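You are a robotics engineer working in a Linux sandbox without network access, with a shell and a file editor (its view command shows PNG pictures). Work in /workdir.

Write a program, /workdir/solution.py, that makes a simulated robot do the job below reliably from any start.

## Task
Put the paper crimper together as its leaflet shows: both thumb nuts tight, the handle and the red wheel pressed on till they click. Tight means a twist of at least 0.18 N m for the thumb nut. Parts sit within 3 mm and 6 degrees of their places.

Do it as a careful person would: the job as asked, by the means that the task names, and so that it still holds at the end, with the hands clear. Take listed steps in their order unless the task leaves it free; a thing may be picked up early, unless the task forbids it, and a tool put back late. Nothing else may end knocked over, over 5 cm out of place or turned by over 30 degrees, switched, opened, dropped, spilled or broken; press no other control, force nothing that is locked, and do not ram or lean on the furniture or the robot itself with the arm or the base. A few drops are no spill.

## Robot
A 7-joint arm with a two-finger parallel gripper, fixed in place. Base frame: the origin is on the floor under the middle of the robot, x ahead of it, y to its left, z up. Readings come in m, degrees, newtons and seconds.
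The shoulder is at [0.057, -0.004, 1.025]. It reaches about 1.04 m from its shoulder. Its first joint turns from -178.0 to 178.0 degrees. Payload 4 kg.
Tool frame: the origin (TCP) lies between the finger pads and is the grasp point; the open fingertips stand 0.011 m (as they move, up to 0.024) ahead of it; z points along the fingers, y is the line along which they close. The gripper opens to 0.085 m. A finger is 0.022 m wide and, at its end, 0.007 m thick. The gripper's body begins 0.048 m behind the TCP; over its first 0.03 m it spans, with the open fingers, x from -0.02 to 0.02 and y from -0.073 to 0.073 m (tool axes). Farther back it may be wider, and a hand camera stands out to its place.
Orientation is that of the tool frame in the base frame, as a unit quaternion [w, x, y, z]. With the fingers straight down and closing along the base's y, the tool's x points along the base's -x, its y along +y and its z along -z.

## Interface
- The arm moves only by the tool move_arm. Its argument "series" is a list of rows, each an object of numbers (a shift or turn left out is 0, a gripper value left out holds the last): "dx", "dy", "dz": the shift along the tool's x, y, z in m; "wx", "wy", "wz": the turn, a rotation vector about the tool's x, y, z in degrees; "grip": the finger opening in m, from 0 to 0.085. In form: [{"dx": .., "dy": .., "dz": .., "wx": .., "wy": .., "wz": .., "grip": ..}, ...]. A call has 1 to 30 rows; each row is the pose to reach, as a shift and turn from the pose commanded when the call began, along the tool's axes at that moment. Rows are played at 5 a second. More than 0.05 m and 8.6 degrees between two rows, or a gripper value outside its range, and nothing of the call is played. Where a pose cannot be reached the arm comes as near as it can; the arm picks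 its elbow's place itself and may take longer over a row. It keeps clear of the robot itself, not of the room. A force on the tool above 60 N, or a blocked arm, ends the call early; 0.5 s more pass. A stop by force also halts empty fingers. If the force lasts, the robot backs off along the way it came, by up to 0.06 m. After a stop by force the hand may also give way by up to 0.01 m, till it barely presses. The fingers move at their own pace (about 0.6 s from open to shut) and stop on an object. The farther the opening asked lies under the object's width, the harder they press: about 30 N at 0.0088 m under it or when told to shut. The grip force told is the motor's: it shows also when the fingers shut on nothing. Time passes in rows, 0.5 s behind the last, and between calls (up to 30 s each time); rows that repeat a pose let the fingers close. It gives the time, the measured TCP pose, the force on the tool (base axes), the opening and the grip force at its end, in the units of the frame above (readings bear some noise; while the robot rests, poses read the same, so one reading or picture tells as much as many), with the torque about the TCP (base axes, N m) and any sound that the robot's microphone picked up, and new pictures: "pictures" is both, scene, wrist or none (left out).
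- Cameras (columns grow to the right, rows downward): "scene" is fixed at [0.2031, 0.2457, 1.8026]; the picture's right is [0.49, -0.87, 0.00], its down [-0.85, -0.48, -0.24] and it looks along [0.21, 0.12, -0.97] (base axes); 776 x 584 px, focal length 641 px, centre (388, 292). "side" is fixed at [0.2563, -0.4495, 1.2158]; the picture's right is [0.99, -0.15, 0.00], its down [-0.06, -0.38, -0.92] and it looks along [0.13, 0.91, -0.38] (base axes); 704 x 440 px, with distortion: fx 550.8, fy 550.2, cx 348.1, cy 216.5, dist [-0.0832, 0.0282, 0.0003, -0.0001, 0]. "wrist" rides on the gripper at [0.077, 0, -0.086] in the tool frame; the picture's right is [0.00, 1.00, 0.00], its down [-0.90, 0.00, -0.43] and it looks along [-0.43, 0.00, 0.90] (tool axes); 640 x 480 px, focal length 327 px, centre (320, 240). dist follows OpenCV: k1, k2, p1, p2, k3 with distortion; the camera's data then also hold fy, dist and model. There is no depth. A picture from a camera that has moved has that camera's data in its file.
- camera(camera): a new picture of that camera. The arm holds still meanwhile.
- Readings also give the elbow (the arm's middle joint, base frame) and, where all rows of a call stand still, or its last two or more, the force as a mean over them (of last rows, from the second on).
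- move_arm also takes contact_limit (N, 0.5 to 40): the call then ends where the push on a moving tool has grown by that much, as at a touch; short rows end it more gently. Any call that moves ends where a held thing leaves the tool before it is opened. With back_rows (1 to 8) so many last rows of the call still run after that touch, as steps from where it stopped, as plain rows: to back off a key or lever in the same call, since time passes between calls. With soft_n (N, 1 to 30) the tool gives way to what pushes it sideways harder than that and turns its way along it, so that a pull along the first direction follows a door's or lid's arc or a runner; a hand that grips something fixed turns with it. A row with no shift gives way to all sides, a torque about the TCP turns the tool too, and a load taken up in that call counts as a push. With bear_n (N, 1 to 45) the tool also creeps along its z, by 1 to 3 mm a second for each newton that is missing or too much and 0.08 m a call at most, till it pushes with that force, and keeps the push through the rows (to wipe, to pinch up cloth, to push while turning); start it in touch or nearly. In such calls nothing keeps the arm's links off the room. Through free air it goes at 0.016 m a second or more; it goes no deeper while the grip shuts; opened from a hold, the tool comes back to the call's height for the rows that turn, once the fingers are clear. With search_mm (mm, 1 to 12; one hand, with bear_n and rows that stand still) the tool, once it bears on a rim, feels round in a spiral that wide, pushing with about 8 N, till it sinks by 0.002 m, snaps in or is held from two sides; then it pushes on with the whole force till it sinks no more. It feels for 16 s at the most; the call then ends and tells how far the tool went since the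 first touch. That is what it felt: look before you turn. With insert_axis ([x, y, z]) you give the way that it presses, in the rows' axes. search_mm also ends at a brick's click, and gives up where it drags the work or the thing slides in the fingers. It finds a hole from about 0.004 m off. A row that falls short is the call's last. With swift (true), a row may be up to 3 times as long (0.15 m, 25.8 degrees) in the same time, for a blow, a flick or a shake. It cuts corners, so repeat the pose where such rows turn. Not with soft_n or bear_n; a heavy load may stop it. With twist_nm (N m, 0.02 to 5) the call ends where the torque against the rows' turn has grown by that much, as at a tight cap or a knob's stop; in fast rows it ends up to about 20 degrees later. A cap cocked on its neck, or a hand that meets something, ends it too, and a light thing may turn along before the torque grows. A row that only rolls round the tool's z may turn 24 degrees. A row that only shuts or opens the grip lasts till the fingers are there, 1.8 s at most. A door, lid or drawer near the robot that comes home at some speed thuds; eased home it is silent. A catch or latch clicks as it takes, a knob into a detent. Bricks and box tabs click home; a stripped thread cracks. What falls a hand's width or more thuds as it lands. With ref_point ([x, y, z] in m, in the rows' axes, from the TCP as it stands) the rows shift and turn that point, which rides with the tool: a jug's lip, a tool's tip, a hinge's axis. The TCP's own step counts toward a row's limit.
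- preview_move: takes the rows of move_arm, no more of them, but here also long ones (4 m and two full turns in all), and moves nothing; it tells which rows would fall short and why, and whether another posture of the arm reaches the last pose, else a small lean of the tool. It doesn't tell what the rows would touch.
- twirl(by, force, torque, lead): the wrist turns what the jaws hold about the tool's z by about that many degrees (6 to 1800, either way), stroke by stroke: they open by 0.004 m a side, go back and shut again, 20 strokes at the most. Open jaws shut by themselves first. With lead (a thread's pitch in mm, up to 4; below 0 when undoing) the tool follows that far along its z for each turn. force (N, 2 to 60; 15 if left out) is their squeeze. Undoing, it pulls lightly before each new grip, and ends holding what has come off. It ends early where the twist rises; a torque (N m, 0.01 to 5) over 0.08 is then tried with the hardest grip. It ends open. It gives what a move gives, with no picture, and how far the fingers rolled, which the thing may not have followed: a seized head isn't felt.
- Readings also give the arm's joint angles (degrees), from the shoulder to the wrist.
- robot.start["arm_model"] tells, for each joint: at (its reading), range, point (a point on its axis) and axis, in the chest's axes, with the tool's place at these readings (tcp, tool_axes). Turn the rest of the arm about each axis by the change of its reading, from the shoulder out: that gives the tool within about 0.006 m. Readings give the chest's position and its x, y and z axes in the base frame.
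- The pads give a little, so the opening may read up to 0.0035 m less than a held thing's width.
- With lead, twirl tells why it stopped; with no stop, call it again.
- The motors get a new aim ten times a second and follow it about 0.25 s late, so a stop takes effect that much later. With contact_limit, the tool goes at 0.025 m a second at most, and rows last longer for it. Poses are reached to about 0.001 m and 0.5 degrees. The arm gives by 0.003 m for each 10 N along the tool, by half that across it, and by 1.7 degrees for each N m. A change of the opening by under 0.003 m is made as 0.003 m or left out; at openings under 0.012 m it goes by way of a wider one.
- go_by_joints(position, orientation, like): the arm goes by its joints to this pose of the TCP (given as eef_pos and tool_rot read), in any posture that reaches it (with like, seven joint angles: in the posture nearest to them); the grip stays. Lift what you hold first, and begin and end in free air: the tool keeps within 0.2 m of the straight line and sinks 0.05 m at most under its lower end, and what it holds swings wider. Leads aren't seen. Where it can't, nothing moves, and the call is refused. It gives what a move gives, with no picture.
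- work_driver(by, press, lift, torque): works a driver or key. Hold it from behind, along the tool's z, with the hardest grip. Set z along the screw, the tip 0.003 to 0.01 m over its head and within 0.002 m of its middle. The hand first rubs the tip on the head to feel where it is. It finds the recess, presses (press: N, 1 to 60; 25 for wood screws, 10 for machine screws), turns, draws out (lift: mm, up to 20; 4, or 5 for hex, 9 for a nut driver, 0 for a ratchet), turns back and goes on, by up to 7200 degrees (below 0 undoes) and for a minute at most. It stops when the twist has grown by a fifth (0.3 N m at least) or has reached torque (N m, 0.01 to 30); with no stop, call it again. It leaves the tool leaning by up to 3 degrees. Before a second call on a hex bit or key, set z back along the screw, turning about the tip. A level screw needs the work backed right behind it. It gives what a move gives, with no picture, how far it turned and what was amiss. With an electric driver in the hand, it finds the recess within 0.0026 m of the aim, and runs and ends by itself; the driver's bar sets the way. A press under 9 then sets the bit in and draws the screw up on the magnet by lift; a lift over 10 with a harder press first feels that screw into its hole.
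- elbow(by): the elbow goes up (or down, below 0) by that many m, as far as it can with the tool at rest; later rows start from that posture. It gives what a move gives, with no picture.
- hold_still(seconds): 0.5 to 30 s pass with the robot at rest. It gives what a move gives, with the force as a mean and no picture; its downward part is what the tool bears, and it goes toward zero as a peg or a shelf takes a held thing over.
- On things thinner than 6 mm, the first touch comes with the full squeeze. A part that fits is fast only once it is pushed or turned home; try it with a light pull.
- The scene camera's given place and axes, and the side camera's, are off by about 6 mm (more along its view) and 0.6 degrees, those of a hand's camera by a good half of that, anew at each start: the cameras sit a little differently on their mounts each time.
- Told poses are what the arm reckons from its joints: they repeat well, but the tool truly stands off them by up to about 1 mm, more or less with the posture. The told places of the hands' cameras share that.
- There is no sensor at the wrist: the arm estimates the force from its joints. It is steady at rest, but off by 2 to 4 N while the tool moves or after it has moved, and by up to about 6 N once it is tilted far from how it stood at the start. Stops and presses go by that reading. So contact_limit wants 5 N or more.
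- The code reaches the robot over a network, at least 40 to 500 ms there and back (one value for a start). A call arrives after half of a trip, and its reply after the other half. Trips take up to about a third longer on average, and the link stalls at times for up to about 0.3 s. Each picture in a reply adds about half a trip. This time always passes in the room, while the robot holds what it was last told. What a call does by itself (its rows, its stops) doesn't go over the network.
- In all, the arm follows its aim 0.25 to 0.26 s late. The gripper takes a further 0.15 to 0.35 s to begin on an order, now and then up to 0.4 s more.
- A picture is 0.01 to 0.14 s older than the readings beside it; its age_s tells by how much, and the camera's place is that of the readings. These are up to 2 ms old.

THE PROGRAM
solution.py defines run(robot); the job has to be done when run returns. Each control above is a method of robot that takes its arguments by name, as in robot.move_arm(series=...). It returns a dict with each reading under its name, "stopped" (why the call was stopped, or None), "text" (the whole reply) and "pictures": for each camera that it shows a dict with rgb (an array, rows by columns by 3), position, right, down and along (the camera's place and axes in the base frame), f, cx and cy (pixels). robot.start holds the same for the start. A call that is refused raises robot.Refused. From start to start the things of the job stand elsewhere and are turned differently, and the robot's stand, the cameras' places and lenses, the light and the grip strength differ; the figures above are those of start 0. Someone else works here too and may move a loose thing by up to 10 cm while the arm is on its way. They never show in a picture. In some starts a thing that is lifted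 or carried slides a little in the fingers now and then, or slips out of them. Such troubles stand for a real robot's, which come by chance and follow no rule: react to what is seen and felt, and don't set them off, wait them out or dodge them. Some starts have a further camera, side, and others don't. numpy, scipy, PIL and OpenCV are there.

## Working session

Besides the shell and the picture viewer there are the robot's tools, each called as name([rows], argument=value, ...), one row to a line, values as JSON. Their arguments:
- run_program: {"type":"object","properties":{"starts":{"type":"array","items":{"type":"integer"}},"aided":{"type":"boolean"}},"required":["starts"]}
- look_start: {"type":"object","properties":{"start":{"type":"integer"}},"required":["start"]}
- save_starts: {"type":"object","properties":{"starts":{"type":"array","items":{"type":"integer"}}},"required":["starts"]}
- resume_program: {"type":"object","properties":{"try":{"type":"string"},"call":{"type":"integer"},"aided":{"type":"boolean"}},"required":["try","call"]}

Start 0 reads:
clock: 0.0
eef_pos: [0.4988, -0.0099, 1.0591]
tool_rot: [0.0, 0.0, 1.0, 0.0]
contact_force: [0.0, 0.0, 0.0]
ft_torque: [0.0, 0.0, 0.0]
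opening: 0.0851
grasp_force: 0.0
joint angles: [-39.6, 30.0, -63.5, 81.0, 26.6, 85.2, 157.1]
elbow: [0.213, -0.138, 1.392]
chest position: [0.0002, -0.0001, 1.0248]
chest axes: [[1.0, 0.0, 0.0], [0.0, 1.0, 0.0], [0.0, 0.0, 1.0]]
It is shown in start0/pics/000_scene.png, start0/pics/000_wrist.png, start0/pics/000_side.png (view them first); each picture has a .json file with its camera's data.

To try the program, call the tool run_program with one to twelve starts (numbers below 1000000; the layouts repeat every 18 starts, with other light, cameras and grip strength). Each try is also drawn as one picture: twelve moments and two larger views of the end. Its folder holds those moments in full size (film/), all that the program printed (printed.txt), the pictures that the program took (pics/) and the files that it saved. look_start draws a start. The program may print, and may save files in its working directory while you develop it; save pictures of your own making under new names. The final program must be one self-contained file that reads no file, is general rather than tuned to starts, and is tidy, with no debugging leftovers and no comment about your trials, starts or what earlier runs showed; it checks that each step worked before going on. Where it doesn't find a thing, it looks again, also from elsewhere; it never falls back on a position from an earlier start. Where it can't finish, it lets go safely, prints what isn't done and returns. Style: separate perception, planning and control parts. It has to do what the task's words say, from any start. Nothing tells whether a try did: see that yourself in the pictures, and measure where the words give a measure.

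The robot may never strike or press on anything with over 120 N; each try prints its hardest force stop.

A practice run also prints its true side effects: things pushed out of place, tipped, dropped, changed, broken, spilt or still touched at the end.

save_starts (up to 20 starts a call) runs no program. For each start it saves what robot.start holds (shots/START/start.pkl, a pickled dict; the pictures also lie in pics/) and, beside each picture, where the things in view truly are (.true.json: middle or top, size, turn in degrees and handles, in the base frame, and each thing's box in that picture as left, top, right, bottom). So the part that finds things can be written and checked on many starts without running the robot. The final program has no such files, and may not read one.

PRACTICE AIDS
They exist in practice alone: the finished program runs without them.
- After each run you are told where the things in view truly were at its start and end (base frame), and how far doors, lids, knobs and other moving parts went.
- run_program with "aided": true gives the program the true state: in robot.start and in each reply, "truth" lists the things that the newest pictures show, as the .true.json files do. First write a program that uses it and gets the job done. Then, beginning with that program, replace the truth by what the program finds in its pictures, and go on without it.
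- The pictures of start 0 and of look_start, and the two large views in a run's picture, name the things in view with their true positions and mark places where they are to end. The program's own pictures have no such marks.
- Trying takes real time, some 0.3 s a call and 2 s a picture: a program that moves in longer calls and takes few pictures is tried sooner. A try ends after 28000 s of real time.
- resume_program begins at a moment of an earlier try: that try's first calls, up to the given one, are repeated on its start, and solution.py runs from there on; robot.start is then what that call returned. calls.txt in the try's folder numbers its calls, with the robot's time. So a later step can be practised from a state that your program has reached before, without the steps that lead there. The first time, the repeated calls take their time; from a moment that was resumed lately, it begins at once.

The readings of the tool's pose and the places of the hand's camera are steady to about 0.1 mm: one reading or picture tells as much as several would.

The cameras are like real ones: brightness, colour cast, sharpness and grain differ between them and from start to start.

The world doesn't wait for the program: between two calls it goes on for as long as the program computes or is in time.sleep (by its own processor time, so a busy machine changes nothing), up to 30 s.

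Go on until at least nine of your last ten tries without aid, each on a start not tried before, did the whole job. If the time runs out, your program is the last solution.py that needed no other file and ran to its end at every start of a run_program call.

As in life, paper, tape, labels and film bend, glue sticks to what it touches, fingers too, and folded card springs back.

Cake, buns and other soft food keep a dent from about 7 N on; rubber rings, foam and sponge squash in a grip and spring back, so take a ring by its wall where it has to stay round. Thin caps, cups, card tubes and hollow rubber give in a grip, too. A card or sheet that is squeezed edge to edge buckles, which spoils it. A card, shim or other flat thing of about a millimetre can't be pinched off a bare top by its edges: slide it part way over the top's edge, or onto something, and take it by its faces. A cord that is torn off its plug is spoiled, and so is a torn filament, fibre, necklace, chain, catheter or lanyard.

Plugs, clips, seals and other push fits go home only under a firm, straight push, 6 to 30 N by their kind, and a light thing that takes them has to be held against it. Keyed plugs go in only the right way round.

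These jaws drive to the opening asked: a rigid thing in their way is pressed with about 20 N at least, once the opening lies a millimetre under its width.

```bash
cd /workdir; ls -laR . | head -50; cat start0/pics/*.json; nproc; free -g; python3 -V; pip list 2>/dev/null
```

```text
.:
total 16
drwxr-xr-x  4 agent agent 4096 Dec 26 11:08 .
drwxr-xr-x 22 root  root  4096 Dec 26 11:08 ..
drwxr-xr-x  2 agent agent 4096 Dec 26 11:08 pics
drwxr-xr-x  3 agent agent 4096 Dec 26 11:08 start0

./pics:
total 8
drwxr-xr-x 2 agent agent 4096 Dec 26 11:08 .
drwxr-xr-x 4 agent agent 4096 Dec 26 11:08 ..

./start0:
total 12
drwxr-xr-x 3 agent agent 4096 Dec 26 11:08 .
drwxr-xr-x 4 agent agent 4096 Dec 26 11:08 ..
drwxr-xr-x 2 agent agent 4096 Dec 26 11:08 pics

./start0/pics:
total 1608
drwxr-xr-x 2 agent agent   4096 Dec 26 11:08 .
drwxr-xr-x 3 agent agent   4096 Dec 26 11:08 ..
-rw-r--r-- 1 agent agent    197 Jan  1  1970 000_scene.json
-rw-r--r-- 1 agent agent 725581 Jan  1  1970 000_scene.png
-rw-r--r-- 1 agent agent    278 Jan  1  1970 000_side.json
-rw-r--r-- 1 agent agent 445441 Jan  1  1970 000_side.png
-rw-r--r-- 1 agent agent    196 Jan  1  1970 000_wrist.json
-rw-r--r-- 1 agent agent 446650 Jan  1  1970 000_wrist.png
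{"position": [0.2031, 0.2457, 1.8026], "right": [0.4893, -0.8721, 0.0], "down": [-0.8475, -0.4754, -0.2362], "along": [0.206, 0.1156, -0.9717], "f": 641.4, "cx": 388.0, "cy": 292.0, "age_s": 0.074}{"position": [0.2563, -0.4495, 1.2158], "right": [0.9893, -0.1456, 0.0], "down": [-0.0559, -0.3798, -0.9234], "along": [0.1345, 0.9135, -0.3839], "f": 550.8, "cx": 348.1, "cy": 216.5, "fy": 550.2, "dist": [-0.0832, 0.0282, 0.0003, -0.0001, 0], "model": "radial", "age_s": 0.097}{"position": [0.4214, -0.0094, 1.1452], "right": [0.0013, 1.0, 0.0002], "down": [0.9026, -0.0013, 0.4306], "along": [0.4306, -0.0004, -0.9026], "f": 327.2, "cx": 320.0, "cy": 240.0, "age_s": 0.05}2
               total        used        free      shared  buff/cache   available
Mem:               3           0           3           0           0           3
Swap:              0           0           0
Python 3.13.15
```

View /workdir/start0/pics/000_scene.png

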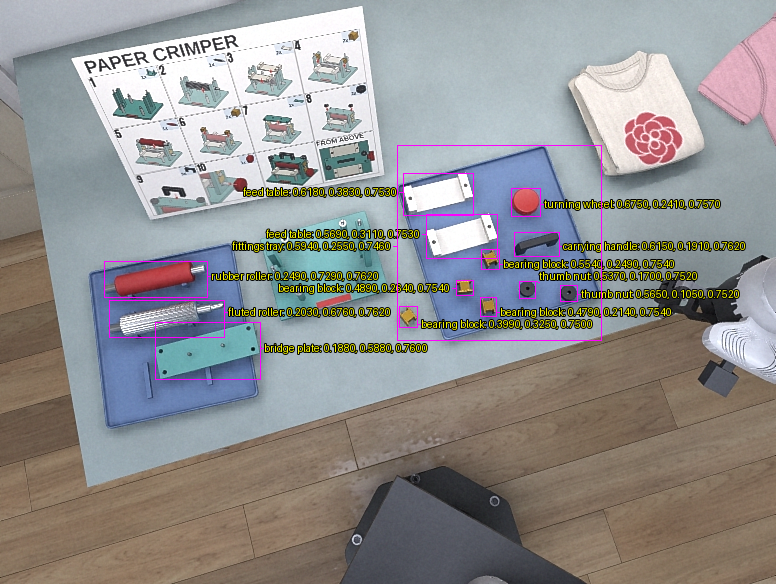

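View /workdir/start0/pics/000_wrist.png

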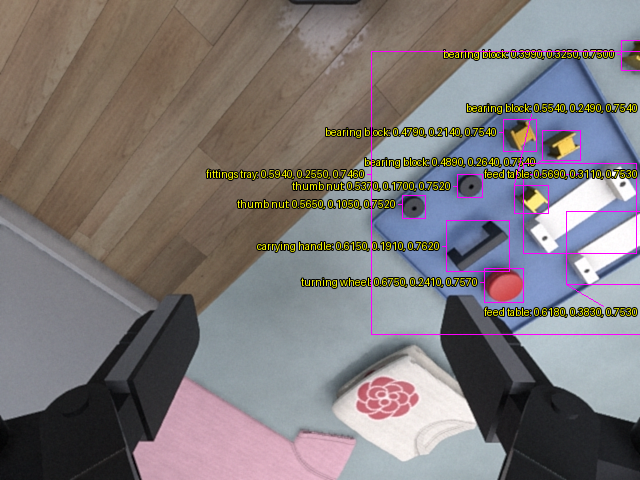

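View /workdir/start0/pics/000_side.png

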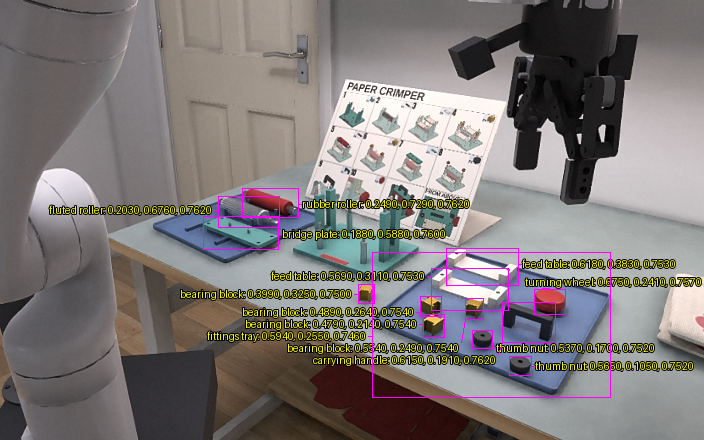

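save_starts(starts=[0,1,2,3,4,5,6,7,8,9,10,11,12,13,14,15,16,17])

```text
shots/0: start.pkl, pics/000_scene.true.json, pics/000_wrist.true.json, pics/000_side.true.json
shots/1: start.pkl, pics/000_scene.true.json, pics/000_wrist.true.json, pics/000_side.true.json
shots/2: start.pkl, pics/000_scene.true.json, pics/000_wrist.true.json, pics/000_side.true.json
shots/3: start.pkl, pics/000_scene.true.json, pics/000_wrist.true.json, pics/000_side.true.json
shots/4: start.pkl, pics/000_scene.true.json, pics/000_wrist.true.json, pics/000_side.true.json
shots/5: start.pkl, pics/000_scene.true.json, pics/000_wrist.true.json, pics/000_side.true.json
shots/6: start.pkl, pics/000_scene.true.json, pics/000_wrist.true.json, pics/000_side.true.json
shots/7: start.pkl, pics/000_scene.true.json, pics/000_wrist.true.json, pics/000_side.true.json
shots/8: start.pkl, pics/000_scene.true.json, pics/000_wrist.true.json, pics/000_side.true.json
shots/9: start.pkl, pics/000_scene.true.json, pics/000_wrist.true.json, pics/000_side.true.json
shots/10: start.pkl, pics/000_scene.true.json, pics/000_wrist.true.json, pics/000_side.true.json
shots/11: start.pkl, pics/000_scene.true.json, pics/000_wrist.true.json, pics/000_side.true.json
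shots/12: start.pkl, pics/000_scene.true.json, pics/000_wrist.true.json, pics/000_side.true.json
shots/13: start.pkl, pics/000_scene.true.json, pics/000_wrist.true.json, pics/000_side.true.json
shots/14: start.pkl, pics/000_scene.true.json, pics/000_wrist.true.json, pics/000_side.true.json
shots/15: start.pkl, pics/000_scene.true.json, pics/000_wrist.true.json, pics/000_side.true.json
shots/16: start.pkl, pics/000_scene.true.json, pics/000_wrist.true.json, pics/000_side.true.json
shots/17: start.pkl, pics/000_scene.true.json, pics/000_wrist.true.json, pics/000_side.true.json
```

```bash
cd /workdir; ls -R shots | head -40; cat shots/0/pics/*scene*.true.json; python3 -c "
import numpy, scipy, cv2, PIL; print(numpy.__version__, scipy.__version__, cv2.__version__, PIL.__version__)"; python3 -c "import matplotlib; print(matplotlib.__version__)"
```

```text
shots:
0
1
10
11
12
13
14
15
16
17
2
3
4
5
6
7
8
9

shots/0:
pics
start.pkl

shots/0/pics:
000_scene.json
000_scene.png
000_scene.true.json
000_side.json
000_side.png
000_side.true.json
000_wrist.json
000_wrist.png
000_wrist.true.json

shots/1:
pics
start.pkl

shots/1/pics:
{"time_s": 0.0, "things": [{"name": "fluted roller", "centre": [0.203, 0.676, 0.762], "size": [0.035, 0.035, 0.19], "yaw": -156.0, "tilt": 90, "foot_top_z": [0.744, 0.779], "box": [109, 300, 224, 337]}, {"name": "rubber roller", "centre": [0.249, 0.729, 0.762], "size": [0.035, 0.035, 0.17], "yaw": -150.0, "tilt": 90, "foot_top_z": [0.744, 0.779], "box": [104, 261, 207, 297]}, {"name": "bridge plate", "centre": [0.188, 0.588, 0.76], "size": [0.166, 0.054, 0.017], "yaw": -46.0, "tilt": 0, "foot_top_z": [0.752, 0.769], "box": [155, 322, 260, 379]}, {"name": "feed table", "centre": [0.618, 0.383, 0.753], "size": [0.114, 0.046, 0.018], "yaw": -47.0, "tilt":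 0, "foot_top_z": [0.744, 0.762], "box": [403, 173, 473, 215]}, {"name": "bearing block", "centre": [0.489, 0.264, 0.754], "size": [0.02, 0.026, 0.02], "yaw": -146.0, "tilt": 0, "foot_top_z": [0.744, 0.764], "box": [456, 280, 473, 295]}, {"name": "bearing block", "centre": [0.399, 0.325, 0.75], "size": [0.02, 0.026, 0.02], "yaw": 156.0, "tilt": 0, "foot_top_z": [0.74, 0.76], "box": [399, 306, 417, 327]}, {"name": "feed table", "centre": [0.569, 0.311, 0.753], "size": [0.114, 0.046, 0.018], "yaw": -45.0, "tilt": 0, "foot_top_z": [0.744, 0.762], "box": [426, 214, 497, 258]}, {"name": "bearing block", "centre": [0.554, 0.249, 0.754], "size": [0.02, 0.026, 0.02], "yaw": 141.0, "tilt": 0, "foot_top_z": [0.744, 0.764], "box": [481, 249, 499, 269]}, {"name": "bearing block", "centre": [0.479, 0.214, 0.754], "size": [0.02, 0.026, 0.02], "yaw": 128.0, "tilt": 0, "foot_top_z": [0.744, 0.764], "box": [480, 297, 496, 316]}, {"name": "thumb nut", "centre": [0.537, 0.17, 0.752], "size": [0.027, 0.027, 0.016], "yaw": -45.0, "tilt": 0, "foot_top_z": [0.744, 0.76], "box": [519, 281, 535, 298]}, {"name": "thumb nut", "centre": [0.565, 0.105, 0.752], "size": [0.027, 0.027, 0.016], "yaw": -174.0, "tilt": 0, "foot_top_z": [0.744, 0.76], "box": [560, 285, 577, 301]}, {"name": "carrying handle", "centre": [0.615, 0.191, 0.762], "size": [0.07, 0.014, 0.036], "yaw": -45.0, "tilt": 0, "foot_top_z": [0.744, 0.78], "box": [514, 232, 559, 256]}, {"name": "turning wheel", "centre": [0.675, 0.241, 0.757], "size": [0.048, 0.048, 0.026], "yaw": -25.0, "tilt": 0, "foot_top_z": [0.744, 0.77], "box": [511, 188, 540, 216]}, {"name": "fittings tray", "centre": [0.594, 0.255, 0.746], "size": [0.28, 0.29, 0.012], "yaw": -45.0, "tilt": 0, "foot_top_z": [0.74, 0.752], "box": [397, 145, 601, 340]}]}2.3.5 1.16.1 4.12.0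 12.3.0Traceback (most recent call last):
  File "<string>", line 1, in <module>
    import matplotlib; print(matplotlib.__version__)
    ^^^^^^^^^^^^^^^^^
ModuleNotFoundError: No module named 'matplotlib'
```

```bash
cd /workdir; cat > /tmp/a.py <<'E'
import pickle, json, numpy as np, cv2
s=pickle.load(open('shots/0/start.pkl','rb'))
for k,v in s.items():
    if k=='pictures':
        for c,p in v.items(): print(c,{a:(b if a!='rgb' else b.shape) for a,b in p.items()})
    else: print(k,v)
for i in range(18):
    s=pickle.load(open(f'shots/{i}/start.pkl','rb'))
    print(i,s['eef_pos'],s['tool_rot'],s['chest_position'] if 'chest_position' in s else s.get('chest position'),{c:(p['rgb'].shape[:2],round(p['f']),np.round(p['position'],2).tolist()) for c,p in s['pictures'].items()})
ims=[]
for i in range(18):
    s=pickle.load(open(f'shots/{i}/start.pkl','rb'))
    im=s['pictures']['scene']['rgb'][:,:,::-1].copy()
    im=cv2.resize(im,(640,480)); cv2.putText(im,str(i),(10,30),0,1,(0,0,255),2)
    ims.append(im)
import os; os.makedirs('v',exist_ok=True)
for k in range(3):
    cv2.imwrite(f'v/m{k}.png',np.vstack([np.hstack(ims[k*6:k*6+3]),np.hstack(ims[k*6+3:k*6+6])]))
E
python3 /tmp/a.py
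```

```text
stopped None
text clock: 0.0
eef_pos: [0.4988, -0.0099, 1.0591]
tool_rot: [0.0, 0.0, 1.0, 0.0]
contact_force: [0.0, 0.0, 0.0]
ft_torque: [0.0, 0.0, 0.0]
opening: 0.0851
grasp_force: 0.0
joint angles: [-39.6, 30.0, -63.5, 81.0, 26.6, 85.2, 157.1]
elbow: [0.213, -0.138, 1.392]
chest position: [0.0002, -0.0001, 1.0248]
chest axes: [[1.0, 0.0, 0.0], [0.0, 1.0, 0.0], [0.0, 0.0, 1.0]]
clock 0.0
eef_pos [0.4988, -0.0099, 1.0591]
tool_rot [0.0, 0.0, 1.0, 0.0]
contact_force [0.0, 0.0, 0.0]
ft_torque [0.0, 0.0, 0.0]
opening 0.0851
grasp_force 0.0
joint angles [-39.6, 30.0, -63.5, 81.0, 26.6, 85.2, 157.1]
elbow [0.213, -0.138, 1.392]
chest position [0.0002, -0.0001, 1.0248]
chest axes [[1.0, 0.0, 0.0], [0.0, 1.0, 0.0], [0.0, 0.0, 1.0]]
scene {'position': array([0.2031, 0.2457, 1.8026]), 'right': array([ 0.4893, -0.8721,  0.    ]), 'down': array([-0.8475, -0.4754, -0.2362]), 'along': array([ 0.206 ,  0.1156, -0.9717]), 'f': 641.4, 'cx': 388.0, 'cy': 292.0, 'age_s': 0.074, 'rgb': (584, 776, 3)}
wrist {'position': array([ 0.4214, -0.0094,  1.1452]), 'right': array([1.3e-03, 1.0e+00, 2.0e-04]), 'down': array([ 0.9026, -0.0013,  0.4306]), 'along': array([ 4.306e-01, -4.000e-04, -9.026e-01]), 'f': 327.2, 'cx': 320.0, 'cy': 240.0, 'age_s': 0.05, 'rgb': (480, 640, 3)}
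side {'position': array([ 0.2563, -0.4495,  1.2158]), 'right': array([ 0.9893, -0.1456,  0.    ]), 'down': array([-0.0559, -0.3798, -0.9234]), 'along': array([ 0.1345,  0.9135, -0.3839]), 'f': 550.8, 'cx': 348.1, 'cy': 216.5, 'fy': 550.2, 'dist': array([-0.0832,  0.0282,  0.0003, -0.0001,  0.    ]), 'model': 'radial', 'age_s': 0.097, 'rgb': (440, 704, 3)}
arm_model {'at': [-39.57, 29.96, -63.49, 80.96, 26.63, 85.17, 157.08], 'range': [[-175.0, 175.0], [-126.0, 126.0], [-175.0, 175.0], [2.0, 145.0], [-175.0, 175.0], [-117.0, 117.0], [-175.0, 175.0]], 'point': [[0.06, 0.0, -0.1284], [0.0566, -0.0041, 0.0], [0.1335, -0.076, 0.1823], [0.2125, -0.1376, 0.3674], [0.4018, -0.0514, 0.3527], [0.499, -0.0101, 0.3438], [0.4989, -0.0099, 0.1764]], 'axis': [[0.0, 0.0, 1.0], [0.637, 0.7709, 0.0], [-0.385, 0.3181, -0.8664], [-0.3133, 0.8379, 0.4469], [-0.9178, -0.388, 0.084], [-0.3894, 0.9211, 0.0002], [-0.0001, -0.0003, 1.0]], 'slides': [False, False, False, False, False, False, False], 'tcp': [0.4989, -0.0098, 0.0343], 'tool_axes': [[-1.0, 0.0001, -0.0001], [0.0001, 1.0, 0.0003], [0.0001, 0.0003, -1.0]]}
0 [0.4988, -0.0099, 1.0591] [0.0, 0.0, 1.0, 0.0] [0.0002, -0.0001, 1.0248] {'scene': ((584, 776), 641, [0.2, 0.25, 1.8]), 'wrist': ((480, 640), 327, [0.42, -0.01, 1.15]), 'side': ((440, 704), 551, [0.26, -0.45, 1.22])}
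1 [0.1938, 0.4191, 1.0924] [0.0, -0.001, 1.0, 0.0] [0.0001, -0.0001, 1.0248] {'scene': ((584, 776), 702, [0.11, 0.27, 1.8]), 'wrist': ((480, 640), 327, [0.12, 0.42, 1.18]), 'side': ((440, 704), 551, [-0.53, 0.66, 1.09])}
2 [0.4876, -0.1015, 0.9956] [0.0, 0.0, 1.0, 0.0] [-0.0, -0.0, 1.0249] {'scene': ((584, 776), 634, [0.21, 0.29, 1.83]), 'wrist': ((480, 640), 327, [0.41, -0.1, 1.08]), 'side': ((440, 704), 551, [0.74, -0.47, 1.12])}
3 [0.3234, -0.3021, 1.088] [0.0, 0.0, 1.0, -0.001] [-0.0, 0.0002, 1.0249] {'scene': ((584, 776), 802, [0.29, 0.0, 1.81]), 'wrist': ((480, 640), 327, [0.25, -0.3, 1.17]), 'side': ((440, 704), 516, [0.19, -0.87, 1.12])}
4 [0.4272, 0.1683, 1.0109] [0.0, 0.001, 1.0, 0.0] [-0.0, 0.0, 1.0247] {'scene': ((584, 776), 671, [0.18, 0.33, 1.81]), 'wrist': ((480, 640), 327, [0.35, 0.17, 1.1]), 'side': ((440, 704), 522, [0.77, -0.38, 1.14])}
5 [0.4344, -0.15, 1.0862] [0.0, 0.0, 1.0, 0.0] [-0.0001, 0.0, 1.0248] {'scene': ((584, 776), 662, [0.2, 0.26, 1.77]), 'wrist': ((480, 640), 327, [0.36, -0.15, 1.17]), 'side': ((440, 704), 490, [0.2, -0.72, 1.26])}
6 [0.1074, 0.447, 1.0096] [0.0, 0.0, 1.0, 0.0] [-0.0001, -0.0002, 1.0248] {'scene': ((584, 776), 802, [0.06, 0.3, 1.8]), 'wrist': ((480, 640), 327, [0.03, 0.45, 1.1]), 'side': ((440, 704), 551, [-0.66, 0.54, 1.06])}
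7 [0.1346, 0.4393, 1.0378] [0.0, 0.0, 1.0, -0.001] [0.0, -0.0, 1.0248] {'scene': ((584, 776), 648, [0.4, 0.4, 1.83]), 'wrist': ((480, 640), 327, [0.06, 0.44, 1.12]), 'side': ((440, 704), 502, [0.61, -0.36, 1.28])}
8 [0.4588, 0.291, 1.0636] [0.0, 0.0, 1.0, 0.0] [0.0001, 0.0001, 1.0247] {'scene': ((584, 776), 625, [0.03, 0.35, 1.77]), 'wrist': ((480, 640), 327, [0.38, 0.29, 1.15]), 'side': ((440, 704), 473, [-0.44, 0.89, 1.18])}
9 [0.1719, 0.4266, 1.0772] [0.0, 0.0, 1.0, 0.0] [-0.0, -0.0, 1.0249] {'scene': ((584, 776), 731, [0.29, 0.28, 1.81]), 'wrist': ((480, 640), 327, [0.09, 0.43, 1.16]), 'side': ((440, 704), 551, [-0.67, 0.79, 1.43])}
10 [0.3156, 0.3411, 1.0225] [0.0, 0.0, 1.0, 0.001] [0.0001, 0.0001, 1.0248] {'scene': ((584, 776), 596, [0.22, 0.16, 1.78]), 'wrist': ((480, 640), 327, [0.24, 0.34, 1.11]), 'side': ((440, 704), 551, [-0.73, 0.86, 1.35])}
11 [0.5029, 0.1339, 1.0499] [0.0, 0.0, 1.0, -0.001] [0.0001, 0.0001, 1.0249] {'scene': ((584, 776), 659, [0.15, 0.28, 1.77]), 'wrist': ((480, 640), 327, [0.43, 0.14, 1.14]), 'side': ((440, 704), 526, [-0.43, 0.59, 1.14])}
12 [0.5106, 0.166, 1.0189] [0.001, 0.0, 1.0, 0.001] [-0.0, 0.0, 1.0249] {'scene': ((584, 776), 582, [0.24, 0.37, 1.81]), 'wrist': ((480, 640), 327, [0.43, 0.17, 1.1]), 'side': ((440, 704), 551, [-0.73, 0.63, 1.18])}
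13 [0.2402, 0.3922, 1.0648] [0.0, 0.0, 1.0, 0.0] [-0.0001, 0.0001, 1.0247] {'scene': ((584, 776), 800, [0.17, 0.03, 2.14]), 'wrist': ((480, 640), 327, [0.16, 0.39, 1.15]), 'side': ((440, 704), 551, [0.72, -0.75, 1.4])}
14 [0.5183, 0.1628, 1.0067] [-0.001, 0.0, 1.0, 0.0] [0.0002, -0.0, 1.0249] {'scene': ((584, 776), 658, [0.17, 0.31, 1.81]), 'wrist': ((480, 640), 327, [0.44, 0.16, 1.09]), 'side': ((440, 704), 551, [0.32, -0.47, 1.08])}
15 [0.5228, -0.0447, 1.0368] [0.0, 0.001, 1.0, -0.001] [0.0001, 0.0, 1.0247] {'scene': ((584, 776), 651, [0.17, 0.28, 1.86]), 'wrist': ((480, 640), 327, [0.45, -0.04, 1.12]), 'side': ((440, 704), 551, [-0.61, 0.36, 1.25])}
16 [0.4509, 0.0596, 1.071] [0.001, 0.0, 1.0, 0.0] [0.0, -0.0, 1.0248] {'scene': ((584, 776), 667, [-0.03, 0.22, 1.8]), 'wrist': ((480, 640), 327, [0.37, 0.06, 1.16]), 'side': ((440, 704), 536, [-0.62, 0.58, 1.15])}
17 [0.5242, -0.1434, 0.9919] [0.0, 0.0, 1.0, 0.0] [-0.0, 0.0001, 1.0249] {'scene': ((584, 776), 545, [0.32, 0.06, 1.81]), 'wrist': ((480, 640), 327, [0.45, -0.14, 1.08]), 'side': ((440, 704), 551, [-0.79, 0.5, 1.42])}
```

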